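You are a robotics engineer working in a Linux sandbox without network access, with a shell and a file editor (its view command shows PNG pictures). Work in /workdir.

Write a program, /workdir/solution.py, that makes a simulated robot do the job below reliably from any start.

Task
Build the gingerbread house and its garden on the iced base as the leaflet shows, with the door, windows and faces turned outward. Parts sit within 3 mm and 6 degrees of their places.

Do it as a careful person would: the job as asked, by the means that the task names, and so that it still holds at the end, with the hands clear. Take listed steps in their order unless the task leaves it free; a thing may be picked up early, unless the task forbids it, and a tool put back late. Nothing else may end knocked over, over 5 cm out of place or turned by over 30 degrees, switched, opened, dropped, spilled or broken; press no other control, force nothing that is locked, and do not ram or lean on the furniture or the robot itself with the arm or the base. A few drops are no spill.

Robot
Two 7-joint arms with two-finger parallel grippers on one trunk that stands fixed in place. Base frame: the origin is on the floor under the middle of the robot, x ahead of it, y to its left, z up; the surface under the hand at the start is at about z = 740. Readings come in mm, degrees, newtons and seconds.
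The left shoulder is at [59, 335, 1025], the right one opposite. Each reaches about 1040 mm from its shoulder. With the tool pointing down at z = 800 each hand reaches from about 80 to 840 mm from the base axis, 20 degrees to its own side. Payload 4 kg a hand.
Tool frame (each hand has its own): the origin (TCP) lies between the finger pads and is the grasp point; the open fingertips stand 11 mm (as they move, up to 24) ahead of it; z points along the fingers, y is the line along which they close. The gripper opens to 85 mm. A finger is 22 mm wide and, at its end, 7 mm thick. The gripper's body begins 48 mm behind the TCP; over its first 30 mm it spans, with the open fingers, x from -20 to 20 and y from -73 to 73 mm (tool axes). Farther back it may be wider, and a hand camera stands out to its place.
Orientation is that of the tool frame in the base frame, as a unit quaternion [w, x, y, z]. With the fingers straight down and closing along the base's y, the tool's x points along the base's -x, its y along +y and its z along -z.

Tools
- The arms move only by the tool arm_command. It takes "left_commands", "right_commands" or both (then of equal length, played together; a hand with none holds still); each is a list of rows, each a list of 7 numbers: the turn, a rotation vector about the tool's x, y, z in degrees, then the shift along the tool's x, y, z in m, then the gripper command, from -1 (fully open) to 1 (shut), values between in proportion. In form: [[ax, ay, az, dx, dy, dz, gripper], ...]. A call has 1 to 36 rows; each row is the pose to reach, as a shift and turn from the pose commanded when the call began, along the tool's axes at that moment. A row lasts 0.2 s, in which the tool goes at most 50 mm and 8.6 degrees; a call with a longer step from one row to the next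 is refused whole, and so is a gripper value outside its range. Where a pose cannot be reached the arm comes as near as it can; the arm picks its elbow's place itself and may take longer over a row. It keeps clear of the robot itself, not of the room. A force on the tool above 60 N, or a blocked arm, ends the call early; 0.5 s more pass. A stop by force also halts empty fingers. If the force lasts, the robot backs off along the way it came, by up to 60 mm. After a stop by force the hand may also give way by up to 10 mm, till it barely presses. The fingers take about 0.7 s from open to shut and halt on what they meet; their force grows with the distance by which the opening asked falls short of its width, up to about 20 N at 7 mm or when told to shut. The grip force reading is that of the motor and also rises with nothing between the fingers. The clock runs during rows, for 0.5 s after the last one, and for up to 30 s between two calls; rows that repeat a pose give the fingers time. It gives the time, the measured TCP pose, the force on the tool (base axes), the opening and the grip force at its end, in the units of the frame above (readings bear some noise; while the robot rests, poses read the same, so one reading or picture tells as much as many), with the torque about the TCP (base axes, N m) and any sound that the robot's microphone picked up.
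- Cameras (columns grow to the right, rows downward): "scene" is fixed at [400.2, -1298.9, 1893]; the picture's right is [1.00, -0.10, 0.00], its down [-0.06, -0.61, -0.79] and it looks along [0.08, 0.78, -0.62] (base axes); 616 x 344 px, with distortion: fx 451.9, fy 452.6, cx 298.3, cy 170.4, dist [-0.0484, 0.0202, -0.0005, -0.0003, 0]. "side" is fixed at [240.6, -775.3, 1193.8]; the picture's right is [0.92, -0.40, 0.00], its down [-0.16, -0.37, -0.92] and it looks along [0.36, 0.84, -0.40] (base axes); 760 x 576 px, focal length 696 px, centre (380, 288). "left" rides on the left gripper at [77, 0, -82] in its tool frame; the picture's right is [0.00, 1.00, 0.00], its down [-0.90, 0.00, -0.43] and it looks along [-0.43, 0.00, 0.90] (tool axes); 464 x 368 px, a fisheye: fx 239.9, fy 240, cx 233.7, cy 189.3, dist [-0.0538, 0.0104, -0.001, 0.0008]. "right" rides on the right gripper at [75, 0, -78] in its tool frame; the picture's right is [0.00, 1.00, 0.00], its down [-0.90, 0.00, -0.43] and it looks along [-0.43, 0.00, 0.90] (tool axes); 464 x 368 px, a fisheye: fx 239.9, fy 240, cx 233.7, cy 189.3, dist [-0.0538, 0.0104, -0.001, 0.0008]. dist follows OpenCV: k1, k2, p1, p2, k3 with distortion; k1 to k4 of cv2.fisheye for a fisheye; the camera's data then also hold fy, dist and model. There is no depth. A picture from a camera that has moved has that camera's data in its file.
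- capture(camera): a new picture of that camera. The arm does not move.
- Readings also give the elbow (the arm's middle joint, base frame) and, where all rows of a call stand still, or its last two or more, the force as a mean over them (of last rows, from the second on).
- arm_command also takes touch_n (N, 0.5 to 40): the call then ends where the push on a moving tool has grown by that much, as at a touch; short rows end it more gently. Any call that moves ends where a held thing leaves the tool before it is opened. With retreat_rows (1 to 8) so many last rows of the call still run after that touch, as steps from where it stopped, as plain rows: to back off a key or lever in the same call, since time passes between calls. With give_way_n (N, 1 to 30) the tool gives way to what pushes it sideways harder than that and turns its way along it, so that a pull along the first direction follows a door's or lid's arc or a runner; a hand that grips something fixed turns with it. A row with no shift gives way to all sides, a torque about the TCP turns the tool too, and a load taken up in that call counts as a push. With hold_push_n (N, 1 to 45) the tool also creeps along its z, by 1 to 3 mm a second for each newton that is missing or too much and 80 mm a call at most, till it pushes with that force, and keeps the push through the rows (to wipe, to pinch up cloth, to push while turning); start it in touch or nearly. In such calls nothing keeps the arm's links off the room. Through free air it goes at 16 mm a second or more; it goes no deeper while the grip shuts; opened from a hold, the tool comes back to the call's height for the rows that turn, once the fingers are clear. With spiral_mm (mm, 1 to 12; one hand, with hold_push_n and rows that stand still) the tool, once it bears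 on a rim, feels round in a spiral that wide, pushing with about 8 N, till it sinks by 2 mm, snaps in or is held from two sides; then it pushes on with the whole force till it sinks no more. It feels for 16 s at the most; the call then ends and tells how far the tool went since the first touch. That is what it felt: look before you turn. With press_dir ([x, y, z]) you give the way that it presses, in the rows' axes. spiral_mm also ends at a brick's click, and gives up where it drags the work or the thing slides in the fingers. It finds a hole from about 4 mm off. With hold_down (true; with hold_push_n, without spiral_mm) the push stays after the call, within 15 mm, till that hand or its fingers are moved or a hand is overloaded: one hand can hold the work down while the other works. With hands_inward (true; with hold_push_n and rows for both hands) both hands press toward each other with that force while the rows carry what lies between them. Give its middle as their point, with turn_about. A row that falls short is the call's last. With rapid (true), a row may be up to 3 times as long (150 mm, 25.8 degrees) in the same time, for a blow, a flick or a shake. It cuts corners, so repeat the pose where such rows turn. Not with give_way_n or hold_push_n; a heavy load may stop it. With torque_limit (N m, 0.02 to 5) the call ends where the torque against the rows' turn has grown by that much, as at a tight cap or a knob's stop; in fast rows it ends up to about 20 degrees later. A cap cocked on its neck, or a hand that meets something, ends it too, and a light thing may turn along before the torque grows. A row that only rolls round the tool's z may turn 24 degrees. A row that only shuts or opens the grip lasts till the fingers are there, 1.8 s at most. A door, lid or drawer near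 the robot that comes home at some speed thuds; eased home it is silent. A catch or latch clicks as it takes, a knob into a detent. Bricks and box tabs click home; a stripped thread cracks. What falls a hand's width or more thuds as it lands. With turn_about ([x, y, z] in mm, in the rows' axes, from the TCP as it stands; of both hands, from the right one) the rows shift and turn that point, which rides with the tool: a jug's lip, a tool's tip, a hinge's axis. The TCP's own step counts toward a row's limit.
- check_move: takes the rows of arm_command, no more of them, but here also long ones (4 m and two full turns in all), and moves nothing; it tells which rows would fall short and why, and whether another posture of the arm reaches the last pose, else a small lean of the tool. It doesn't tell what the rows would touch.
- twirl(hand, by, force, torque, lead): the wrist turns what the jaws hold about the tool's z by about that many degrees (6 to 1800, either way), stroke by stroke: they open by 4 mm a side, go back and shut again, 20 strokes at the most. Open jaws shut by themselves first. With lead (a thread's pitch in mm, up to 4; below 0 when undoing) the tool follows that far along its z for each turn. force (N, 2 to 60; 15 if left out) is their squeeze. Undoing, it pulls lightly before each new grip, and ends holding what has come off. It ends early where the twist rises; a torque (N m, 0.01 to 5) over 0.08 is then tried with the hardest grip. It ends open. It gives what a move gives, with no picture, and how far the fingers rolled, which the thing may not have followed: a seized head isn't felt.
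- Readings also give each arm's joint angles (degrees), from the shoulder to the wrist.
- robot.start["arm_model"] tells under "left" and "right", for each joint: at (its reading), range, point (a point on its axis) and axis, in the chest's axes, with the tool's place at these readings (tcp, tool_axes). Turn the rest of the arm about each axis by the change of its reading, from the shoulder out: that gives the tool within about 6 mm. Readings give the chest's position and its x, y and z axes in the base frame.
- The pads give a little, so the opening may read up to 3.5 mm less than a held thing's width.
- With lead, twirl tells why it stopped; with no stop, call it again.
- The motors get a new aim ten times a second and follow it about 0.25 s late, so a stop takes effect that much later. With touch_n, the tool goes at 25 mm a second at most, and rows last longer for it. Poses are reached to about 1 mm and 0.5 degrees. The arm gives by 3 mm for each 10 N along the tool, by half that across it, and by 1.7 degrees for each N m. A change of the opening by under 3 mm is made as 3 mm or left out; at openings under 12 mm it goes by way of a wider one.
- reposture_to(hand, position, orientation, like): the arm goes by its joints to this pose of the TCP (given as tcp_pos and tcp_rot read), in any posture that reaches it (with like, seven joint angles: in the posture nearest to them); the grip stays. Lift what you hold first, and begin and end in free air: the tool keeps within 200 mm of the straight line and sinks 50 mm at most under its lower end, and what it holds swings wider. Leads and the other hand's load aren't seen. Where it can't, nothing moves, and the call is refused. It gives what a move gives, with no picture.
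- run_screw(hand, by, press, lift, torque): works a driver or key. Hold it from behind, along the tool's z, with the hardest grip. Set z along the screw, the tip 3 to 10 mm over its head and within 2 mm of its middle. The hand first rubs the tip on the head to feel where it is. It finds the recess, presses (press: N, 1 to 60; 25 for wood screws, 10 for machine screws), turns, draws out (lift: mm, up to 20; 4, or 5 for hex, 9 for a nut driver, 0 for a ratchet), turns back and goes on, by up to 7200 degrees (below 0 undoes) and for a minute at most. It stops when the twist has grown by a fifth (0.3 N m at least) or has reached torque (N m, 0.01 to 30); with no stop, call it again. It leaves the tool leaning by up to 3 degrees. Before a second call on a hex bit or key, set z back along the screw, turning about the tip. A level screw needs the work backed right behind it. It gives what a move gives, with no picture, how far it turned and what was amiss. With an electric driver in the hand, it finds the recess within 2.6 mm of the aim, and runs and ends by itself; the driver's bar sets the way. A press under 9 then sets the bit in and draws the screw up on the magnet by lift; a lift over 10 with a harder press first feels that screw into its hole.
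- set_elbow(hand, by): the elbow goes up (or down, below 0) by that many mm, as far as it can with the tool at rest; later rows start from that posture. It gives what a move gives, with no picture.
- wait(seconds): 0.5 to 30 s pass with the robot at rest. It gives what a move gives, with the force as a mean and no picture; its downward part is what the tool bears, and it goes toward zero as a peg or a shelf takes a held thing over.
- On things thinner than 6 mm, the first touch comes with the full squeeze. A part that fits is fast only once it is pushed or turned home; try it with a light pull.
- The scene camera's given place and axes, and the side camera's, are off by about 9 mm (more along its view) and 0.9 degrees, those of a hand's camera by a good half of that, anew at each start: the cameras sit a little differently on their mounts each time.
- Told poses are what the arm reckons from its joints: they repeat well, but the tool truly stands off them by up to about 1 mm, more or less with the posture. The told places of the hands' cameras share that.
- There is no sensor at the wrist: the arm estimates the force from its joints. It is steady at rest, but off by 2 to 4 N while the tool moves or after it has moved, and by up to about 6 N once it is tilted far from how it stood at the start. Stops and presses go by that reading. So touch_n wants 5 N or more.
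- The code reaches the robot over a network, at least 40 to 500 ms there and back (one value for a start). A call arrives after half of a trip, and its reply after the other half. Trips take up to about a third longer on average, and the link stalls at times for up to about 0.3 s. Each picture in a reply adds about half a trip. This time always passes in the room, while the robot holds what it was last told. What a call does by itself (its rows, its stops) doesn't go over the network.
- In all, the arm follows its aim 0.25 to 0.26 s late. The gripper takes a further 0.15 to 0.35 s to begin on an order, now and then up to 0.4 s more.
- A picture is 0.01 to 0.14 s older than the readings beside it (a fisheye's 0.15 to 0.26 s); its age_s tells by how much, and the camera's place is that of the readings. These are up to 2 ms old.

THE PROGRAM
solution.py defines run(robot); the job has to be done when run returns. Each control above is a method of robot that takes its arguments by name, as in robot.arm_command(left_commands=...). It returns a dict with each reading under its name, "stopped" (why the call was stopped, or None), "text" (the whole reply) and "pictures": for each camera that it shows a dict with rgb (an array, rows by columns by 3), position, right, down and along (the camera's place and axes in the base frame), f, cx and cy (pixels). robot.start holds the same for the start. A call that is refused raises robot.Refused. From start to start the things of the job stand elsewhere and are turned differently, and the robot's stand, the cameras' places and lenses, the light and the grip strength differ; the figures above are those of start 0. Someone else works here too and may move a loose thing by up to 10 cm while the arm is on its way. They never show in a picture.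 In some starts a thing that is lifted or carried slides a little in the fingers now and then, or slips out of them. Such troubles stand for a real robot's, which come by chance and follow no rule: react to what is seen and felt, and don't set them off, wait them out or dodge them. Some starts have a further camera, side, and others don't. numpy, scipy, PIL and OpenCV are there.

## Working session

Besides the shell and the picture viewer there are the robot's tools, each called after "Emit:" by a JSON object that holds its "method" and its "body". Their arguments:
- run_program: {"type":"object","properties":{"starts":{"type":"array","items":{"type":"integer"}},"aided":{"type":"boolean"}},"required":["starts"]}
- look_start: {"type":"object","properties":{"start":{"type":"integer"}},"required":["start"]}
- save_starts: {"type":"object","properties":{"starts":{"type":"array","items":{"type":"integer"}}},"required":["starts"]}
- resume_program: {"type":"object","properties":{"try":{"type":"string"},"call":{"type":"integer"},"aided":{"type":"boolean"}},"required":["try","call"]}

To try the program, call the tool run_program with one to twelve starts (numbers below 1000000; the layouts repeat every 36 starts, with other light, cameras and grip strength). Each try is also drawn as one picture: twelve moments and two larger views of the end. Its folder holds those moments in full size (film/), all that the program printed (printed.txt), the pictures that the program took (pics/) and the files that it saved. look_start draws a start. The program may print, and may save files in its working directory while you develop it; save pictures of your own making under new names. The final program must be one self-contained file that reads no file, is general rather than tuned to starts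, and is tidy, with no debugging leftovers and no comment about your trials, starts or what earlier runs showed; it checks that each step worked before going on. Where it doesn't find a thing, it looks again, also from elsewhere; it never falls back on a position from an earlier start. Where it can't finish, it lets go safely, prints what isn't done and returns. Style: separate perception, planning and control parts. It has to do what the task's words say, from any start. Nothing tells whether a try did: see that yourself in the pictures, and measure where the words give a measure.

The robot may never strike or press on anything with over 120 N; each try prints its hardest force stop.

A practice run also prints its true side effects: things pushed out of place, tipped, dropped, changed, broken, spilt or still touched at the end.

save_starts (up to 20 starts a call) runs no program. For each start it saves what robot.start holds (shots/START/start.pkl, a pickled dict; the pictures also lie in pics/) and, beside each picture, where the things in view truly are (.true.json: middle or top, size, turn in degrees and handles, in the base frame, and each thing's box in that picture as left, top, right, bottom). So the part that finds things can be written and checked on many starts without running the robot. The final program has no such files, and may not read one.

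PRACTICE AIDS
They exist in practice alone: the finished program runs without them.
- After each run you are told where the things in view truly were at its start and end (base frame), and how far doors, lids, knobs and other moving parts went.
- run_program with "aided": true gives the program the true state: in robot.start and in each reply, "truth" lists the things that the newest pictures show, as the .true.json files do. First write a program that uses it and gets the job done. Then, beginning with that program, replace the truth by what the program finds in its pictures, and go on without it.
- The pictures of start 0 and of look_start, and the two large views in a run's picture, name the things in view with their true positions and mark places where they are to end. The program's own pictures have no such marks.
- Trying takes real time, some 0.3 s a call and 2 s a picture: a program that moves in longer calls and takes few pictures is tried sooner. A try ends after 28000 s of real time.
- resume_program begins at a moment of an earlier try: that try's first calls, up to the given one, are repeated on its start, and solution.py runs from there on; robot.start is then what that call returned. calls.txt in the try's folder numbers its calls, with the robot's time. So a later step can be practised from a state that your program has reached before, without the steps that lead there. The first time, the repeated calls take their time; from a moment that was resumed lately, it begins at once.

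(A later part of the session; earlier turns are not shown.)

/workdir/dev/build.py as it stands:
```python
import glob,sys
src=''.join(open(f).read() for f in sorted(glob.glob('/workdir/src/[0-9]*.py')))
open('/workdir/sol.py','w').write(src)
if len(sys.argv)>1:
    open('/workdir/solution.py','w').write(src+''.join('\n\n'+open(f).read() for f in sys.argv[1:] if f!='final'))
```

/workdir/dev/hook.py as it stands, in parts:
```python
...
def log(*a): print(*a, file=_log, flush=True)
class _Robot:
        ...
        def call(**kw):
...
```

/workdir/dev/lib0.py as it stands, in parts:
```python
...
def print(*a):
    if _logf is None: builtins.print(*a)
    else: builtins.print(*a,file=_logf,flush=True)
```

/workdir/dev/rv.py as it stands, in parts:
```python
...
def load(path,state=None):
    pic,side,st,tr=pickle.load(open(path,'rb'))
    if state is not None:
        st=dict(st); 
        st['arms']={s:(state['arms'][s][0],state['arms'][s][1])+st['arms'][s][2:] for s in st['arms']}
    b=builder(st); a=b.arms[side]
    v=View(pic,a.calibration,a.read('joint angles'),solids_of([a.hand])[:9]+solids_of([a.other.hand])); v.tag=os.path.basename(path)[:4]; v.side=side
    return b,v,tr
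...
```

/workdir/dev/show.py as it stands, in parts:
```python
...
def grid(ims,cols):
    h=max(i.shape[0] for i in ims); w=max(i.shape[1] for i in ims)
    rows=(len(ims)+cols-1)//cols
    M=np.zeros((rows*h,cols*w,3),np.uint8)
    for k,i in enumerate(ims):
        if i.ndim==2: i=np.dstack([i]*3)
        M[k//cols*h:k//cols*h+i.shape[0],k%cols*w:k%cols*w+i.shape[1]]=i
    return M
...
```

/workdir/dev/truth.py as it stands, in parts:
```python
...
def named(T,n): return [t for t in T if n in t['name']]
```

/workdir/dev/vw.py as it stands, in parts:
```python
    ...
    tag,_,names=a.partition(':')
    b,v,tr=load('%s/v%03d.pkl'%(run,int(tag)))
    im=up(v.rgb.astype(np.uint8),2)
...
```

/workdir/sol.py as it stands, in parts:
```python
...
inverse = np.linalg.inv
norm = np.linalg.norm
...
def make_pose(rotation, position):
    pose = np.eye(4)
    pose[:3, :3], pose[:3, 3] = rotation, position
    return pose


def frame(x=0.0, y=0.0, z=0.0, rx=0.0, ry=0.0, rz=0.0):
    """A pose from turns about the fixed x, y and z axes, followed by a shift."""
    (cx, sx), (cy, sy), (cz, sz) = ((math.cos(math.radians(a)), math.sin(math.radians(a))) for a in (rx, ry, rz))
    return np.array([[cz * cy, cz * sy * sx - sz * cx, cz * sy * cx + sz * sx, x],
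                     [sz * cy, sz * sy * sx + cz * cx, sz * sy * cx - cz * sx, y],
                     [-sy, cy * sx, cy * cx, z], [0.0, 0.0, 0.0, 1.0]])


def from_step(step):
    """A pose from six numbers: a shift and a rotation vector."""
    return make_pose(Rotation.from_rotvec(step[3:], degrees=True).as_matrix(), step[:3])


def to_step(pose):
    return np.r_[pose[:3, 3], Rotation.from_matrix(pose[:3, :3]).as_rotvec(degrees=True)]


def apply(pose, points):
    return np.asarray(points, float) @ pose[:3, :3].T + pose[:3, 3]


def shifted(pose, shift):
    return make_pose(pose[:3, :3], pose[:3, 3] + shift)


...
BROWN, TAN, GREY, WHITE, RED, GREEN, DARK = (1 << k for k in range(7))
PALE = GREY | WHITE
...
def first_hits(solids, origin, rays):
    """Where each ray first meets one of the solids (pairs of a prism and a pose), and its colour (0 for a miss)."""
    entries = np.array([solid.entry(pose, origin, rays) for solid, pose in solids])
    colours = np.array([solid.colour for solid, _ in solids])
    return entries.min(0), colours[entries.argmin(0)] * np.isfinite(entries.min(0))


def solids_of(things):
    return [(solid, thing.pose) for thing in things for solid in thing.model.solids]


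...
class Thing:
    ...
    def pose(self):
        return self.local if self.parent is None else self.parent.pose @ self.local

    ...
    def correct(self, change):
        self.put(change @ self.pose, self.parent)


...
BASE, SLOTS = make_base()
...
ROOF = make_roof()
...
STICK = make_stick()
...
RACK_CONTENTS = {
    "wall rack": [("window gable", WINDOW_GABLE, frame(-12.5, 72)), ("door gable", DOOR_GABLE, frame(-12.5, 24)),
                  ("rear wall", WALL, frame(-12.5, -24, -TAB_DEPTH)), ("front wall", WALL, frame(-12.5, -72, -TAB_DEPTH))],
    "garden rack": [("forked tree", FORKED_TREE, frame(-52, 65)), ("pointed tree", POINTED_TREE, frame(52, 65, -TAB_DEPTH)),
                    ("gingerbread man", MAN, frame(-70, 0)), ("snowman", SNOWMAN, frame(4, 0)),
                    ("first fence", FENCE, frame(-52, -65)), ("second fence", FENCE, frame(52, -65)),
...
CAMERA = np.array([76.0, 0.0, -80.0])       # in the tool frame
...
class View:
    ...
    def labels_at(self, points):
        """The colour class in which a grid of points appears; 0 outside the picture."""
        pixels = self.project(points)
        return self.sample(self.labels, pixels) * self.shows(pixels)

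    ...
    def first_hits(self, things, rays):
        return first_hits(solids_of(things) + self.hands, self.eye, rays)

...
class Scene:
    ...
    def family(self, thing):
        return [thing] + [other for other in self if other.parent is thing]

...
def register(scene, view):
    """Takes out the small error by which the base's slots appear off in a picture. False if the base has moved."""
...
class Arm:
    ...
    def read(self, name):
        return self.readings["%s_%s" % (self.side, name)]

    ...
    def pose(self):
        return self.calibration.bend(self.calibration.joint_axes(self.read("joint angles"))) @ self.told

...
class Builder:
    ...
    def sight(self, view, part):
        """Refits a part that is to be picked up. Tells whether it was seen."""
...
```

```bash
cd /workdir && cat > dev/t13.py <<'E'
from dev.rv import *
import sys
# own-view in-hand fits with perturbed beliefs
def slide(scene,v,part,about,axis,starts,sigma):
    fits=[scene.fit([v],part,sigma,(5,3,2,2),about,about@from_step(np.eye(6)[axis]*s)@inverse(about)) for s in starts]
    k=int(np.argmax([f.hits/(f.count+15) for f in fits])); f=fits[k]
    return to_step(inverse(about)@f.change@about),f
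for run in sys.argv[1:]:
  d=glob.glob('runs/%s*'%run)[0]; last=None
  for f in sorted(glob.glob(d+'/v*.pkl')):
    b,v,tr=load(f); arm=b.arms[v.side]
    if arm.load is None: continue
    t=arm.load; c=apply(t.pose,t.model.middle); T=min(tr,key=lambda t:norm(np.array(t['centre'])-c)); off=arm.pose[:3,:3].T@(np.array(T['centre'])-c)
    if norm(off)>20: continue
    register(b.scene,v)
    about=arm.pose@frame(z=12); out=[]; local=t.local
    if last!=t.name:
        for dx in (0,-3,3,6):
            t.local=frame(dx)@local
            s,fit=slide(b.scene,v,t,about,0,(0,-4,4,-8,8),(2,.3,.3,.3,.4,.4)); out.append('%5.1f (%d/%d)'%(s[0]+dx,fit.hits,fit.count))
        print(run[-2:],v.tag,t.name[:12].ljust(12),'X true',off.round(1),*out)
    else:
        for dz in (0,5,12):
            t.local=local; t.correct(shifted(np.eye(4),-dz*t.pose[:3,2]))
            ab=make_pose(t.pose[:3,:3],about[:3,3])
            s,fit=slide(b.scene,v,t,ab,2,(0,4,8,12,16),(.3,.3,2,.3,.4,.4)); out.append('%5.1f (%d/%d)'%(s[2]-dz,fit.hits,fit.count))
        print(run[-2:],v.tag,t.name[:12].ljust(12),'Z true',off.round(1),*out)
    t.local=local; last=t.name
E
python dev/build.py; python -m dev.t13 017_start50 017_start57 017_start58
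```

```text
50 v036 door gable   X true [-1.6 -1.5 -1.2]  -2.5 (58/64)  -1.9 (54/60)  -2.2 (56/62)  -2.3 (56/62)
50 v039 door gable   Z true [ 0.1 -0.3 -0.7]  -0.4 (51/58)  -1.1 (53/58)  -0.4 (51/58)
50 v051 window gable X true [ 0.3 -1.4 -1.4]  -1.9 (59/70)  -2.1 (56/65)  -1.3 (55/64)  -1.5 (56/62)
50 v054 window gable Z true [ 0.5  0.5 -0.8]   0.1 (54/61)  -0.5 (54/61)  -2.7 (56/61)
50 v066 rear wall    X true [ 0.5 -0.8 -0.6]  -6.3 (26/28)  -5.1 (27/32)   0.1 (24/28)   0.4 (25/29)
50 v069 rear wall    Z true [-0.2 -0.3 -0.9]   0.8 (22/24)   0.1 (22/24)   0.8 (21/24)
50 v080 front wall   X true [ 3.7 -1.  -0.6]   3.7 (21/24)   3.5 (21/25)   3.0 (21/24)   2.9 (20/23)
50 v083 front wall   Z true [ 2.2 -0.2 -3.4]   7.5 (19/23)  -0.3 (20/26)   0.2 (20/26)
50 v094 first roof   X true [-1.  -2.6 -1.9]  -0.7 (167/219)  -0.7 (167/219)  -0.7 (167/219)  -0.7 (167/220)
50 v097 first roof   Z true [-0.7  0.5 -1.8]   0.2 (163/208)   0.2 (163/208)   0.2 (163/208)
50 v110 second roof  X true [-1.1  0.5 -0.8]  -0.7 (144/202)  -0.8 (145/202)  -0.7 (145/202)  -0.7 (145/202)
50 v125 gingerbread  X true [ 0.2 -0.8  0. ]  -1.2 (35/51)  -1.1 (32/48)  -0.8 (35/51)  -0.9 (35/51)
57 v035 door gable   X true [ 0.4  0.3 -0.9]   1.0 (56/59)   1.2 (57/59)   0.9 (56/59)   1.3 (56/59)
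57 v038 door gable   Z true [-0.3 -1.2  0. ]  -0.2 (57/60)   0.0 (57/60)  -0.1 (57/60)
57 v050 window gable X true [ 1.8 -1.  -0.6]   1.5 (56/59)   1.2 (56/59)   1.4 (56/59)   1.6 (56/59)
57 v053 window gable Z true [-0.1 -1.3 -0.9]   0.3 (57/60)   0.3 (57/60)   0.3 (57/60)
57 v064 front wall   X true [-0.5 -0.8 -0.4]  -0.9 (23/27)  -0.8 (23/28)  -1.0 (23/29)  -0.3 (24/33)
57 v067 front wall   Z true [-0.5  1.7 -0.5]   7.9 (11/18)   7.0 (11/18)   4.1 (11/19)
57 v080 rear wall    X true [-0.4 -1.5 -0.2]   0.6 (22/22)   0.7 (22/23)   0.6 (22/22)   0.8 (23/23)
57 v083 rear wall    Z true [-0.6  0.2 -0.6]   2.0 (19/19)   1.3 (19/19)   2.0 (19/19)
57 v096 second roof  X true [ 2.   0.5 -1.8]   0.5 (186/193)   0.6 (186/193)   0.5 (186/193)   0.6 (186/193)
57 v099 second roof  Z true [ 0.9  0.2 -1.9]   0.1 (175/191)  -0.1 (174/191)  -0.2 (174/191)
57 v111 first roof   X true [ 2.4  0.2 -0.3]   2.4 (185/190)   2.4 (185/190)   2.4 (186/190)   2.5 (186/191)
57 v114 first roof   Z true [ 0.4 -0.8 -1.7]   0.8 (176/189)   0.8 (176/189)   0.7 (175/189)
57 v140 snowman      X true [-1.9 -0.4  0.1]   5.2 (25/36)   5.3 (24/36)   5.5 (23/36)   5.4 (24/36)
57 v143 snowman      Z true [-1.6 -1.6 -0.2]   1.4 (9/24)   1.3 (9/24)   1.4 (10/24)
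57 v155 forked tree  X true [-1.6 -1.  -1.1]   9.9 (42/55)   7.1 (39/60)  12.2 (47/56)  11.4 (46/56)
57 v158 forked tree  Z true [-1.  -1.2 -1.2]   6.7 (31/45)   5.9 (33/45)   1.8 (30/45)
58 v038 door gable   X true [ 0.2 -3.5  0. ]  -1.1 (67/80)  -0.9 (68/80)   1.0 (50/57)   0.9 (48/56)
58 v041 door gable   Z true [ 0.6 -0.9  0.1]   0.5 (50/56)   0.7 (50/56)   0.3 (50/56)
58 v053 window gable X true [ 3.2 -2.6 -0.4]   1.9 (52/57)   1.6 (52/57)   1.8 (53/58)   1.7 (53/58)
58 v056 window gable Z true [ 1.2 -1.5 -1.5]   0.2 (45/55)   0.4 (46/55)   0.3 (46/55)
58 v067 front wall   X true [-1.8 -1.6  0. ]  -0.3 (35/36) -10.8 (39/40)  -0.4 (35/36)  -0.4 (34/35)
58 v070 front wall   Z true [-1.7  0.6 -0.1]   7.0 (12/20)   9.7 (11/19)  -3.2 (11/20)
58 v083 rear wall    X true [-4.7 -1.5  0.4]  -4.4 (33/34) -10.5 (37/38)  -3.8 (32/33)  -3.9 (32/33)
58 v086 rear wall    Z true [-4.5 -0.3 -4.3]   1.1 (25/30)   2.2 (25/30)  -3.7 (25/28)
58 v097 first roof   X true [-4.2  0.9 -0.5]  -3.1 (172/208)  -3.1 (173/208)  -3.1 (172/208)  -3.1 (171/208)
58 v100 first roof   Z true [-1.7  1.1 -1.1]  -0.1 (163/195)  -0.1 (164/196)  -0.3 (167/195)
58 v112 second roof  X true [-1.6  0.3  0.3]  -0.7 (68/188)  -0.7 (72/188)  -0.7 (71/188)  -0.6 (72/190)
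58 v115 second roof  Z true [-2.7 -0.7 -1.9]   2.0 (59/164)   2.0 (59/164)   2.1 (61/164)
58 v127 gingerbread  X true [-0.9 -1.2 -0.5]   2.4 (32/49)   2.2 (32/49)   2.3 (32/49)   2.3 (32/49)
58 v130 gingerbread  Z true [-1.7 -1.4 -0.2]   2.3 (29/44)   2.2 (29/44)   2.0 (29/44)
58 v141 snowman      X true [-1.3 -1.6 -0.4]  -7.6 (20/26)  -6.7 (19/26)  -1.6 (18/30)   4.2 (19/34)
58 v144 snowman      Z true [-0.5 -1.   1.2]  11.9 (15/23)  10.9 (15/23)  -5.2 (13/22)
58 v155 forked tree  X true [-0.6 -1.5 -0. ]  10.9 (35/56)  -0.1 (30/56)  12.3 (41/58)  11.9 (41/59)
58 v158 forked tree  Z true [ 0.2 -0.9  0.3]   3.9 (19/48)  -1.1 (19/45)   3.9 (20/48)
```

```bash
cd /workdir && cat > dev/t14.py <<'E'
from dev.rv import *
import sys
ims=[]
for a in sys.argv[1:]:
    run,tag=a.split(':'); d=glob.glob('runs/%s*'%run)[0]
    b,v,tr=load('%s/v%03d.pkl'%(d,int(tag)))
    im=v.rgb.astype(np.uint8)[100:330,184:284]
    im=cv2.resize(im,None,fx=2,fy=2,interpolation=cv2.INTER_CUBIC); cv2.putText(im,a[9:],(3,15),0,.5,(255,255,0),1); ims.append(im)
sv('a',grid(ims,7))
E
python -m dev.t14 017_start50:66 017_start50:69 017_start50:80 017_start50:83 017_start58:83 017_start58:86 017_start58:38 017_start58:127 017_start58:130 017_start58:141 017_start58:144 017_start58:155 017_start58:158 017_start57:155
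```

```text
(no output)
```

View /workdir/v/a.png

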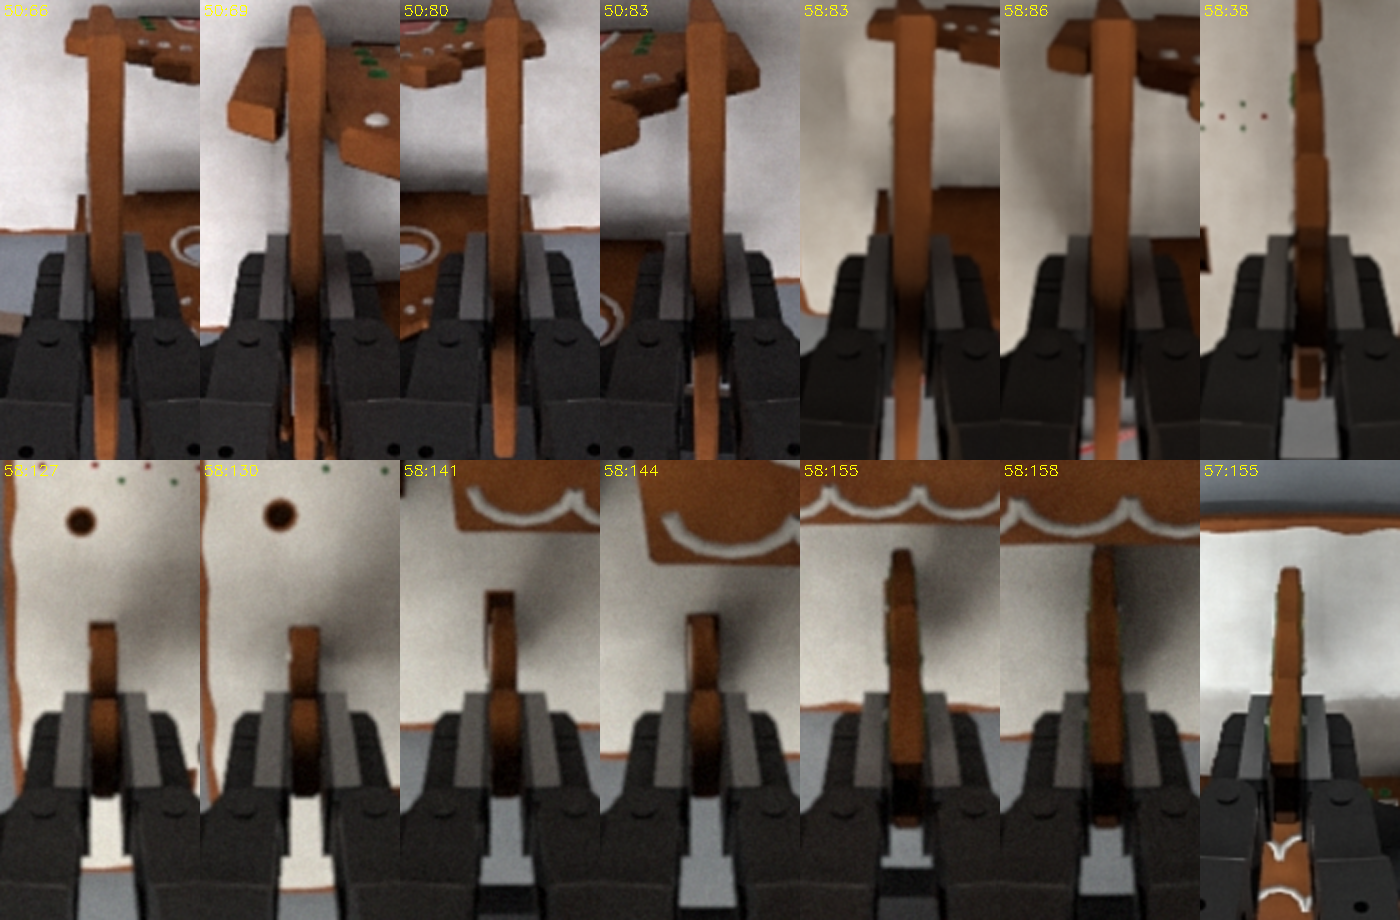

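```bash
cd /workdir && for r in 017_start50 017_start58 015_start14; do grep -A17 "PICK .* wall" runs/$r/log.txt | grep -v "look\|grip" | sed 's/ j \[.*\] tw/ tw/; s/  */ /g; s/gingerbread //' | cut -c1-125 | grep -v "340. " ; done | head -90
```

```text
PICK rear wall left call 57 cost 0.0 lean 0 hold [-0. 0. 74.38 0. -0. 0. ] cpu 23
 move 59 left [710.78 332.72 875.37] err [ 0.4 -1.63 -0.26 0.28 -0.02 -0.26] F [1.2, -0.4, 0.8] w 22.9 0.2 tw -97 t 126.8 
 fit rear wall [-0.05 0.08 -0. 0.21 -0.01 0.13] 93/111
 move 61 left [711.07 333.09 860.37] err [ 0.02 -0.2 -0.85 -0.04 -0.02 0.01] F [0.1, -2.1, -0.5] w 22.9 0.1 tw -98 t 128.6 
 move 62 left [711.07 333.08 820.37] err [ 0.45 -0.45 0.54 0.04 0.06 0.02] F [-0.9, 0.6, 0.7] w 22.9 0.1 tw -98 t 131.9 
 move 64 left [710.64 333.64 835.23] err [ 0.02 -0.14 0.41 0.03 0.04 0. ] F [0.1, 0.2, 0.1] w 6.8 2.7 tw -98 t 135.2 
PUT right wall call 64
 move 65 left [411.87 26.6 918.23] err [-0.74 -0.75 1.58 -0.06 0.18 -0.01] F [0.9, -0.8, 0.6] w 6.8 3.3 tw -66 t 138.7 
 true held wall off [ 0.51 -0.8 -0.58] yaw -171.0 -171.6 tilt 1 0.2
 fit rear wall [ 0.05 -0.59 -0.02 0.72 0.04 0.12] 27/33
 fit base [ 0.09 0.07 -0. 0. -0. 0.02] 163/181
 fit base [ 0.2 0.07 -0. 0. 0. 0.09] 162/181
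 move 67 left [411.81 26.23 913.21] err [ 0.22 -0.06 0.26 0.2 0.18 0.01] F [-0.1, -2.2, 1.6] w 6.8 3.0 tw -66 t 140.5 
 move 68 left [411.61 25.93 830.41] err [-0.04 0.7 0.09 0.11 0.22 0.03] F [-1.4, -0.1, 0.1] w 7.1 2.9 tw -70 t 147.1 
--
PICK front wall left call 72 cost 0.0 lean 0 hold [ 0. -0. 74.38 0. -0. 180. ] cpu 24
 move 73 left [662.99 333.85 875.38] err [-0.6 0.47 0.41 -0.25 0.1 -0.04] F [0.3, 0.1, 0.6] w 22.9 0.2 tw 80 t 155.7 
 fit front wall [ 0.13 0.44 -0.01 0.42 0. -0.07] 78/87
 move 75 left [662.91 334.28 860.37] err [ 0.26 0.35 0.21 0.15 -0.14 0.15] F [-0.2, 0.1, -0.9] w 22.9 0.1 tw 80 t 157.5 
 move 76 left [662.91 334.29 820.37] err [ 0.01 0.17 0.39 0.15 -0.14 0.16] F [-0.7, 0.0, 1.0] w 22.9 0.0 tw 79 t 161.0 
 move 78 left [662.7 334.28 835.18] err [-0.11 0.39 -0.09 0.11 -0.1 0.1 ] F [1.0, -1.2, -0.7] w 6.8 3.7 tw 79 t 164.2 
PUT left wall call 78
 move 79 left [425.8 -72.43 918.18] err [ 1.64 0.26 -1.41 -0.13 0.06 -0.38] F [-0.4, -0.7, 1.5] w 6.8 2.9 tw -69 t 168.7 
 true held wall off [ 3.68 -0.97 -0.61] yaw 9.0 8.8 tilt 0 0.1
 fit front wall [ 0.16 -0.57 0.07 0.59 0.07 -0.03] 17/32
 fit base [ 0.06 0.16 -0. 0. -0. 0.01] 151/181
 fit base [ 0.19 0.31 -0. 0. 0. 0.04] 151/181
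 move 81 left [425.58 -72.85 913.26] err [ 1.34 0.93 -1.22 -0.21 -0.15 -0.29] F [0.0, -0.4, -0.3] w 6.8 3.5 tw -69 t 170.7 
 !! call 82 arm_command stopped in row 19 (left hand): the force on the tool changed by as much as was asked; the commanded p
PICK front wall left call 59 cost 0.0 lean 0 hold [ 0. -0. 74.38 0. -0. 180. ] cpu 22
 move 60 left [621.53 297.64 875.37] err [-1.26 0.43 -0.04 0.12 0.18 -0.16] F [-0.1, -1.2, -0.8] w 22.7 0.1 tw 74 t 113.7 
 fit front wall [ 0.27 -1.33 -0.02 -1.04 -0. -0.04] 73/111
 move 62 left [620.5 298.28 860.36] err [ 0.08 0.35 -0.03 0.12 0.18 -0.27] F [0.6, -0.8, 1.2] w 22.7 0.1 tw 74 t 115.2 
 move 63 left [620.5 298.27 820.36] err [0.18 0.28 0.52 0.12 0.18 0.21] F [0.7, -0.7, 1.7] w 22.7 0.0 tw 73 t 118.4 
 move 65 left [620.18 298.49 835.04] err [-0. 0.09 0.08 0.08 -0.2 0.07] F [0.5, -0.9, -0.8] w 6.7 3.2 tw 73 t 121.3 
PUT right wall call 65
 move 66 left [462.87 -78. 918.06] err [ 0.56 0.51 -0.01 0.07 0.08 -0.11] F [-0.4, -1.1, -0.5] w 6.7 2.4 tw 32 t 125.4 
 true held wall off [-1.79 -1.62 0. ] yaw -88.0 -88.6 tilt 0 0.1
 fit front wall [-0.12 -1.14 0.2 -0.06 -0.27 -0.08] 34/36
 fit base [-0.03 -0.05 0. -0. -0. -0. ] 99/115
 fit base [-0.21 -0.11 0. -0. -0. -0. ] 99/115
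 move 68 left [461.75 -78.04 913.25] err [ 0.33 0.17 0.9 0.01 -0.19 -0.19] F [-1.0, -1.6, -0.8] w 6.7 3.5 tw 31 t 126.9 
 move 69 left [461.74 -78.29 830.45] err [ 0.4 0.28 0.29 0.01 -0.13 -0.13] F [-0.6, -0.8, -1.1] w 6.7 3.5 tw 29 t 133.3 
--
PICK rear wall left call 73 cost 0.0 lean 0 hold [-0. 0. 74.38 0. -0. 0. ] cpu 23
 move 75 left [669.82 297.75 875.38] err [0.22 1.42 0.84 0.49 0.07 0.18] F [-1.2, -0.3, 0.4] w 22.7 0.0 tw -103 t 143.9 
 fit rear wall [-0.17 -0.79 -0.03 -0.65 -0. 0.01] 84/111
 move 77 left [669.01 297.49 860.35] err [-1.14 0.78 0.41 -0.16 -0.25 0.04] F [-1.6, 0.1, -0.1] w 22.7 0.1 tw -103 t 145.2 
 move 78 left [669.01 297.49 820.35] err [ 0.32 0.32 0.25 -0.16 -0.26 -0.04] F [-0.6, -0.5, 1.1] w 22.7 0.1 tw -104 t 148.4 
 move 80 left [669.43 297.6 835.19] err [ 0.12 0.28 -0.02 0.05 0.31 -0.03] F [-1.1, -2.1, -1.7] w 6.7 3.8 tw -104 t 151.2 
PUT left wall call 80
 move 82 left [562.86 -76.42 918.22] err [ 0.5 0.36 -0.36 0.16 -0.05 -0.18] F [-0.9, -0.7, -0.8] w 6.7 4.2 tw 42 t 158.0 
 true held wall off [-4.73 -1.52 0.35] yaw 92.0 91.5 tilt 1 0.2
 fit rear wall [-0. -0.94 0.11 -0.05 -0.11 -0.13] 29/34
 fit base [ 0.01 0.05 -0. 0. 0. 0.01] 93/112
 fit base [ 0.23 0.14 0. -0. 0. 0.18] 94/112
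 move 84 left [561.91 -76.46 913.33] err [-0.54 0.57 0.24 0.19 -0.08 0.27] F [-1.1, -1.3, -0.8] w 6.7 4.4 tw 42 t 159.6 
 !! call 85 arm_command stopped in row 20 (left hand): the force on the tool changed by as much as was asked; the commanded p
PICK rear wall left call 57 cost 0.0 lean 0 hold [-0. 0. 74.38 0. -0. 0. ] cpu 18
 move 59 left [710.73 332.93 874.53] err [-0.34 0.23 -0.91 0.18 -0.07 0.22] F [0.1, 0.3, 2.0] w 23.1 tw -97 t 115.6 
 fit wall rack [-0.65 -1.63 -1.24 0. 0. -0.12] 201/236
 fit rear wall [ 0.29 -0.49 0.06 -0.31 -0.08 0.03] 83/86
 move 61 left [709.26 333.54 854.2 ] err [ 0.85 -0.68 -0.34 -0.14 0.02 -0.35] F [0.6, -0.2, 2.8] w 23.1 tw -98 t 117.2 
 move 62 left [709.07 333.49 819.2 ] err [ 0.41 -0.04 -0.33 -0.15 0.02 -0.36] F [0.5, -0.9, 2.1] w 23.1 tw -98 t 118.8 
 move 64 left [709.09 333.93 834.63] err [-0.02 -0.16 -0.1 0. 0. 0. ] F [0.8, 1.9, 1.5] w 6.8 tw -98 t 121.7 
PUT right wall call 64
 move 65 left [412.34 27.37 917.88] err [-0.64 0.17 1.11 0.29 0.17 -0.01] F [1.5, -0.2, 2.5] w 6.8 tw -66 t 125.2 
 true held wall off [-1.3 -0.94 -1.04] yaw -172.0 -171.7 tilt 0 0.3
 fit rear wall [-0.02 -1.4 0.19 -0.36 -0.2 -0.32] 26/58
 fit base [ 0.23 -0.43 -0.95 0.05 -0. 0.53] 250/351
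 move 67 left [412.96 25.86 912.08] err [ 0.02 -0.25 0.21 -0.06 -0.07 0.07] F [-1.0, -0.9, 2.4] w 6.8 tw -66 t 126.8 
 move 68 left [412.89 25.85 830.08] err [-0.6 -0.32 0.49 -0.06 -0.06 0.07] F [1.0, -0.4, 3.3] w 6.8 tw -70 t 131.9 
--
PICK front wall left call 72 cost 0.0 lean 0 hold [ 0. -0. 74.38 0. -0. 180. ] cpu 19
 move 73 left [661.16 334.62 874.14] err [-0.41 -0.18 -0.45 -0.11 -0.03 0.02] F [-0.5, 0.4, 2.8] w 22.8 tw 80 t 139.8 
 fit wall rack [-0.69 0.56 -1.18 -0.01 -0. -0.21] 179/212
 fit front wall [ 0.44 0.02 -0.08 -0. 0.02 -0.14] 96/111
 move 75 left [661.81 335.08 854.14] err [ 0.24 0.04 0.15 -0.02 -0.09 0.15] F [1.6, 0.8, 2.6] w 22.8 tw 80 t 141.4 
 move 76 left [661.81 335.09 819.14] err [ 0.33 0.3 -0.33 -0.02 -0.1 0.14] F [0.7, 0.7, 3.7] w 22.8 tw 79 t 143.1 
 move 78 left [661.5 334.76 834.66] err [0.21 0.21 0.09 0. 0. 0.16] F [-0.8, 0.0, 1.4] w 7.1 tw 80 t 146.0 
PUT left wall call 78
 move 79 left [427.92 -71.52 917.99] err [-0.28 0.61 0.62 0.1 -0.01 -0.27] F [1.4, 0.1, 0.7] w 6.8 tw -69 t 150.3 
 true held wall off [ 1.79 -0.89 -1.54] yaw 9.0 9.0 tilt 0 0.1
 fit front wall [ 1.04 -1.03 -0.11 -0.28 1.19 -0.43] 26/47
 fit base [-0.3 0.62 -0.92 0.04 -0. -0.07] 261/345
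 move 81 left [426.58 -73.08 911.92] err [ 1.17 0.66 -0.28 -0. 0.37 0.14] F [0.0, 0.4, 3.2] w 6.8 tw -68 t 152.0 
 move 82 left [426.52 -73.09 829.92] err [ 0.18 0.76 -0.61 0.26 -0.06 0.02] F [-0.3, 0.4, 6.0] w 7.1 tw -70 t 157.1 
```

```bash
cd /workdir && cat > dev/t15.py <<'E'
from dev.rv import *
import sys,json,re,collections
# where the parts stand in the racks, from the saved truths
acc=collections.defaultdict(list)
for f in sorted(glob.glob('shots/*/pics/*.true.json')):
    T=json.load(open(f)); T=T if isinstance(T,list) else T.get('things',T)
    for r in [t for t in T if 'rack' in t['name']]:
        name='wall rack' if 'wall' in r['name'] else 'garden rack'
        best=None
        for turn in (0,90,180,270):
            P=frame(*r['centre'][:2],758,rz=r['yaw']+turn); es=[]
            for n,m,l in RACK_CONTENTS[name]:
                c=apply(P@l,m.middle); t=min(T,key=lambda t:norm(np.array(t['centre'])-c)); es.append((n,P[:3,:3].T@(np.array(t['centre'])-c)))
            e=np.median([norm(x) for _,x in es])
            if best is None or e<best[0]: best=(e,es)
        for n,x in best[1]:
            if norm(x)<6: acc[n].append(x)
for n,x in acc.items(): print(n.ljust(16),len(x),np.mean(x,0),np.std(x,0))
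for run in sys.argv[1:]:
  d=glob.glob('runs/%s*'%run)[0]; L=open(d+'/log.txt').read()
  for name,tag in re.findall(r'PICK (.*?) (?:left|right) call.*?look (v\d+)',L,re.S):
    b,v,tr=load(d+'/'+tag+'.pkl'); p=b.scene[name]
    if p.parent is None: continue
    b.sight(v,p); arm=b.arms[v.side]; rack=p.parent
    es=[]
    for q in b.scene.family(rack):
        c=apply(q.pose,q.model.middle); t=min(tr,key=lambda t:norm(np.array(t['centre'])-c))
        if norm(np.array(t['centre'])-c)<6: es.append(np.array(t['centre'])-c)
    c=apply(p.pose,p.model.middle); t=min(tr,key=lambda t:norm(np.array(t['centre'])-c))
    print(run[-2:],tag,name[:12].ljust(12),v.side[0],'true-est family',np.mean(es,0),'part',np.array(t['centre'])-c,'tool x',arm.pose[:2,0])
E
python -m dev.t15 017_start50 018_start50 017_start57 017_start58
```

```text
window gable     4 [1.29 0.69 0.2 ] [0. 0. 0.]
door gable       4 [0.77 0.65 0.2 ] [0. 0. 0.]
rear wall        4 [1.26 0.56 0.  ] [0. 0. 0.]
front wall       4 [0.74 0.52 0.  ] [0. 0. 0.]
forked tree      4 [ 0.51 -0.24  0.  ] [0. 0. 0.]
pointed tree     4 [0.32 0.11 0.  ] [0. 0. 0.]
gingerbread man  4 [ 0.42 -0.52  0.5 ] [0. 0. 0.]
snowman          4 [ 0.96 -0.61 -0.5 ] [0. 0. 0.]
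first fence      4 [ 0.67 -0.23  0.5 ] [0. 0. 0.]
second fence     4 [0.48 0.12 0.5 ] [0. 0. 0.]
front cane       4 [-0.08 -0.53  0.48] [0. 0. 0.]
rear cane        4 [-0.17 -0.22  0.48] [0. 0. 0.]
50 v029 door gable   l true-est family [-1.34  1.18  0.1 ] part [-0.95  1.7   0.18] tool x [0.02 1.  ]
50 v044 window gable l true-est family [-1.1   1.03  0.08] part [-1.72  1.46  0.21] tool x [-0.02 -1.  ]
50 v060 rear wall    l true-est family [-0.96  0.53  0.01] part [-0.93  0.91  0.01] tool x [0.01 1.  ]
50 v074 front wall   l true-est family [-0.64 -0.3   0.01] part [-0.64 -0.3   0.01] tool x [-0.02 -1.  ]
50 v118 gingerbread  r true-est family [0.17 1.4  0.25] part [0.04 1.65 0.48] tool x [ 0.12 -0.97]
50 v028 door gable   l true-est family [-1.58  0.46  0.09] part [-1.24  1.06  0.17] tool x [0.01 1.  ]
50 v062 window gable l true-est family [-1.63  0.26  0.07] part [-2.31  0.59  0.19] tool x [-0.02 -1.  ]
50 v104 rear wall    l true-est family [-0.89  0.5   0.01] part [-0.82  0.9   0.02] tool x [0.01 1.  ]
50 v123 front wall   l true-est family [-0.35 -1.05  0.07] part [-0.35 -1.05  0.07] tool x [-0.01 -1.  ]
57 v028 door gable   l true-est family [-2.06  1.87  0.1 ] part [-2.    1.85  0.19] tool x [-0.05 -1.  ]
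57 v043 window gable l true-est family [-1.76  1.62  0.07] part [-1.58  1.94  0.19] tool x [0.04 1.  ]
57 v058 front wall   l true-est family [-1.64  1.64  0.03] part [-1.48  1.75  0.05] tool x [-0.04 -1.  ]
57 v073 rear wall    l true-est family [-1.67  1.51  0.01] part [-1.67  1.51  0.01] tool x [0.04 1.  ]
57 v120 gingerbread  r true-est family [-0.56  2.54  0.25] part [-1.29  2.64  0.48] tool x [ 0.04 -0.98]
57 v134 snowman      r true-est family [-0.82  2.18  0.22] part [-0.59  1.89 -0.48] tool x [ 0.04 -1.  ]
57 v148 forked tree  r true-est family [-0.65  1.84  0.34] part [-1.41  2.16  0.01] tool x [ 0.04 -1.  ]
58 v031 door gable   l true-est family [-2.09  2.89  0.1 ] part [-1.68  3.42  0.19] tool x [0.02 1.  ]
58 v046 window gable l true-est family [-2.12  1.66  0.07] part [-3.31  1.57  0.18] tool x [-0.02 -1.  ]
58 v061 front wall   l true-est family [-1.5   1.    0.02] part [-1.17  0.74  0.03] tool x [-0.01 -1.  ]
58 v076 rear wall    l true-est family [-1.43  1.53  0.04] part [-1.43  1.53  0.04] tool x [0.02 1.  ]
58 v121 gingerbread  r true-est family [0.54 1.9  0.25] part [0.31 1.85 0.51] tool x [-0.09  0.97]
58 v135 snowman      r true-est family [0.29 1.61 0.22] part [ 0.16  0.76 -0.5 ] tool x [-0.08  1.  ]
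58 v149 forked tree  r true-est family [0.11 2.73 0.34] part [0.13 1.48 0.03] tool x [-0.08  1.  ]
```

```bash
cd /workdir && ls shots | tr '\n' ' '; ls shots/5 shots/5/pics; python - <<'E'
import json
T=json.load(open('shots/5/pics/000_scene.true.json'))
print(type(T)); print([t['name'] for t in (T if isinstance(T,list) else T['things'])])
E
sed -n 1,40p dev/plan.py
```

```text
0 1 10 11 12 13 14 15 16 17 18 19 2 20 21 22 23 24 25 26 27 28 29 3 30 31 32 33 34 35 4 5 6 7 8 9 shots/5:
pics
scene.pkl
start.pkl

shots/5/pics:
000_left.json
000_left.png
000_left.true.json
000_right.json
000_right.png
000_right.true.json
000_scene.json
000_scene.png
000_scene.true.json
000_side.json
000_side.png
000_side.true.json
<class 'dict'>
['iced gingerbread base', 'gingerbread wall', 'gingerbread wall', 'gingerbread door gable', 'gingerbread window gable', 'gingerbread fence', 'gingerbread fence', 'gingerbread man', 'snowman cookie', 'forked tree cookie', 'pointed tree cookie', 'gingerbread roof', 'candy cane', 'gingerbread roof', 'candy cane', 'peppermint stick']
from dev.rv import *
def fullscene(s):
    """true scene with leaflet, tilted base from the start pictures"""
    p=f'/workdir/shots/{s}/scene.pkl'
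    sc=truescene(s); T=truth(s)
    if not os.path.exists(p):
        st=pickle.load(open(f'shots/{s}/start.pkl','rb')); C=cals(st)
        vs=[mkview(st['pictures'][h],st,h,C) for h in ('left','right')]
        L=sc.add(Thing('leaflet',LEAFLET,NOWHERE)); locate(sc,vs,L); B=sc['base'].pose
        if named(T,'base')[0]['tilt']:
            n=sum((sc.fit([v],sc['base'],(15,15,8,4,4,3),(14,8,5,3,2)).change@B)[:3,2] for v in vs); n=unit(n)
            t=named(T,'base')[0]; B=turned(shifted(B,(0,0,t['centre'][2]-748)),unit(np.cross(UP,n))*t['tilt'],B[:3,3])
        pickle.dump((L.pose,B),open(p,'wb'))
    Lp,B=pickle.load(open(p,'rb')); sc.add(Thing('leaflet',LEAFLET,Lp)); sc['base'].local=B
    st=named(T,'stick'); sc['stick'].local=frame(*st[0]['centre'],rz=st[0]['yaw']+90) if st else NOWHERE
    return sc
def planview(sc,title,extra=()):
    im=np.full((400,560,3),110,np.uint8); P=lambda p:(int(280-p[1]/2),int(400-(p[0]-150)/2))
    for t in sc:
        col={BASE:(255,255,255),RACK:(230,200,100),ROOF:(150,80,20),STICK:(255,0,0),LEAFLET:(180,180,255)}.get(t.model,(90,40,0))
        for p in apply(t.pose,t.model.cloud): cv2.circle(im,P(p),2,col,-1)
    B=sc['base'].pose
    for f in apply(B,SLOTS.features.vectors[:,0]): cv2.circle(im,P(f),1,(0,0,0),-1)
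    if slant(B)>.5: cv2.arrowedLine(im,P(B[:3,3]),P(B[:3,3]+unit(B[:3,2]*(1,1,0))*120),(0,0,255),2)
    for pts,c in extra: cv2.polylines(im,[np.array([P(p) for p in pts])],True,c,2)
    cv2.line(im,P((250,560)),P((250,-560)),(0,0,0),1); cv2.putText(im,title,(3,20),0,0.7,(255,255,0),2)
    return im
if __name__=='__main__':
    import sys
    ims=[]
    for s in map(int,sys.argv[1:]):
        sc=fullscene(s); ims.append(planview(sc,'%d t%.0f'%(s,slant(sc['base'].pose))))
    sv('a',grid(ims,3))
```

```bash
cd /workdir && cat > dev/t13.py <<'E'
from dev.rv import *
import sys
def slide(scene, view, part, tool, line, shifts):
    fan = [(CAMERA[0] - 140 * math.sin(a), y, CAMERA[2] + 140 * math.cos(a)) for y in (-7, -1, 1, 7) for a in np.arange(-0.3, 1.3, 0.002)]
    points = apply(tool, fan)
    labels, rays = view.labels_at(points[None])[0], points - view.eye
    behind, colours = view.first_hits([thing for thing in scene if thing is not part], rays)
    own = BROWN | GREEN
    evidence = ((labels & own > 0) & (colours & own == 0)) * 1.0 - (labels & PALE > 0)
    scores = np.array([evidence[first_hits(solids_of([part]), view.eye - shift * line, rays)[0] < behind].sum() for shift in shifts])
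    return scores
for run in sys.argv[1:]:
  d=glob.glob('runs/%s*'%run)[0]; last=None
  for f in sorted(glob.glob(d+'/v*.pkl')):
    b,v,tr=load(f); arm=b.arms[v.side]
    if arm.load is None or arm.load.model in (ROOF,STICK): continue
    t=arm.load; c=apply(t.pose,t.model.middle); T=min(tr,key=lambda t:norm(np.array(t['centre'])-c))
    B=named(tr,'base'); bo=np.array(B[0]['centre'])-apply(b.base.pose,BASE.middle) if B else bo
    off=t.pose[:3,:3].T@(np.array(T['centre'])-c-bo*(1,1,0)); sg=np.sign(t.pose[:3,0]@arm.pose[:3,0])
    if norm(off)>20: continue
    register(b.scene,v)
    if last!=t.name:
        sh=np.arange(-8,8.1,.25); s=slide(b.scene,v,t,arm.pose,t.pose[:3,0]*sg,sh); k=np.flatnonzero(s>=s.max()-1)
        print(run[-2:],v.tag,t.name[:12].ljust(12),'X true %5.1f z %4.1f'%(off[0]*sg,off[2]),'best %5.1f..%5.1f'%(sh[k[0]],sh[k[-1]]),(s[::8]-s.max()).astype(int))
    else:
        sh=np.arange(-12,42,1.); s=slide(b.scene,v,t,arm.pose,t.pose[:3,2],sh); k=np.flatnonzero(s>=s.max()-1)
        print(run[-2:],v.tag,t.name[:12].ljust(12),'  Z true %5.1f x %4.1f'%(off[2],off[0]*sg),'best %5.1f..%5.1f'%(sh[k[0]],sh[k[-1]]),(s[::6]-s.max()).astype(int))
    last=t.name
E
python -m dev.t13 017_start50 017_start57 017_start58
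```

```text
50 v036 door gable   X true   0.3 z  1.2 best  -3.0.. -2.2 [-34 -14  -6  -4 -24 -44 -62 -76 -92]
50 v039 door gable     Z true   0.7 x  2.0 best   1.0..  1.0 [ -75  -36   -4  -29  -68  -79  -80 -100  -93]
50 v051 window gable X true   2.2 z  1.4 best  -1.8.. -1.2 [-49 -29 -13  -2 -12 -34 -52 -66 -80]
50 v054 window gable   Z true   0.8 x  2.4 best   0.0..  0.0 [ -62  -32    0  -34 -129 -129 -113 -178 -189]
50 v066 rear wall    X true   1.2 z  0.6 best  -0.8..  0.0 [-26 -26 -22  -8   0 -14 -26 -40 -52]
50 v069 rear wall      Z true   0.9 x  0.4 best   9.0.. 12.0 [  -5   -5   -5   -3    0 -100 -118 -111 -180]
50 v080 front wall   X true   4.3 z  0.6 best   3.0..  3.2 [-56 -56 -44 -32 -18  -6  -6 -18 -32]
50 v083 front wall     Z true   3.4 x  2.8 best -12.0..-10.0 [   0   -2   -6   -8  -14 -146 -221 -315 -372]
50 v125 gingerbread  X true  -6.7 z -0.1 best  -1.0.. -0.2 [-61 -41 -21  -4  -3 -24 -44 -66 -88]
57 v035 door gable   X true  -0.1 z  0.9 best   0.2..  1.0 [-70 -52 -32 -11  -2 -10 -28 -48 -70]
57 v038 door gable     Z true   0.0 x -0.8 best  -1.0.. -1.0 [ -52  -23   -4  -39  -74  -75  -77  -78 -131]
57 v050 window gable X true   1.3 z  0.6 best   1.0..  2.0 [-76 -64 -50 -30 -12   0 -22 -40 -60]
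57 v053 window gable   Z true   0.9 x -0.6 best   0.0..  0.0 [ -60  -30    0  -32  -61  -62 -157 -144 -127]
57 v064 front wall   X true   0.6 z  0.4 best  -1.8.. -1.0 [-28 -28 -14  -2  -6 -20 -32 -46 -58]
57 v067 front wall     Z true   0.5 x  0.6 best  41.0.. 41.0 [-127  -65  -35  -17   -4   -3   -5   -7   -9]
57 v080 rear wall    X true   0.6 z  0.2 best  -1.2..  0.0 [-21 -21 -15  -4  -1 -12 -26 -38 -52]
57 v083 rear wall      Z true   0.6 x  0.5 best  41.0.. 41.0 [-149  -72  -60  -25   -4   -4   -5   -6  -10]
57 v140 snowman      X true  -2.5 z -0.1 best  -1.0..  1.0 [-56 -39 -23  -6   0  -2  -2 -18 -42]
57 v143 snowman        Z true   0.2 x -2.1 best   1.0..  1.0 [ -78  -36   -4  -28  -70 -107 -147 -189 -209]
57 v155 forked tree  X true  -2.1 z  1.1 best  -1.5.. -1.2 [-44 -27 -14  -2  -8 -20 -32 -44 -58]
57 v158 forked tree    Z true   1.2 x -1.5 best   2.0..  5.0 [-44 -10  -5  -9 -21 -35 -49 -28 -40]
58 v038 door gable   X true   1.6 z -0.1 best  -1.2.. -1.0 [ -51  -31  -16   -4  -14  -52  -94 -128 -152]
58 v041 door gable     Z true  -0.1 x  2.0 best  -1.0..  0.0 [ -64  -29   -1  -42  -87 -137 -235 -231 -208]
58 v053 window gable X true   4.7 z  0.4 best   1.2..  1.8 [ -82  -64  -44  -26   -7   -5  -52  -95 -130]
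58 v056 window gable   Z true   1.4 x  2.7 best  -1.0..  0.0 [ -47  -24    0  -37  -77 -118 -127 -217 -193]
58 v067 front wall   X true  -0.3 z -0.0 best  -3.0.. -2.2 [ -28  -16   -2   -3  -22  -44  -67  -83 -122]
58 v070 front wall     Z true   0.1 x -0.2 best  -8.0..  2.0 [ -16    0    0  -36 -130 -201 -206 -196 -161]
58 v083 rear wall    X true  -3.2 z -0.4 best  -5.8.. -4.8 [ -16   -2   -4  -26  -49  -74  -90 -110 -149]
58 v086 rear wall      Z true   4.3 x -3.0 best  -7.0..  1.0 [ -16    0    0  -79 -169 -181 -179 -177 -203]
58 v127 gingerbread  X true   1.5 z  0.3 best   1.2..  1.5 [-104  -78  -56  -34  -10   -6  -32  -60  -88]
58 v130 gingerbread    Z true  -0.1 x  0.8 best   0.0..  0.0 [ -58  -28    0  -28  -64 -110 -153 -205 -305]
58 v141 snowman      X true   1.2 z  0.4 best   0.8..  1.8 [-80 -58 -36 -14  -2  -2  -2 -28 -52]
58 v144 snowman        Z true  -1.2 x  1.9 best  -1.0.. -1.0 [ -72  -26   -8  -44  -88 -148 -214 -286 -372]
58 v155 forked tree  X true   1.9 z  0.0 best  -0.5..  0.5 [-86 -62 -40 -18  -2 -12 -36 -60 -83]
58 v158 forked tree    Z true  -0.3 x  2.7 best  -1.0.. -1.0 [ -37  -28   -6  -58 -114 -174 -192 -241 -255]
```

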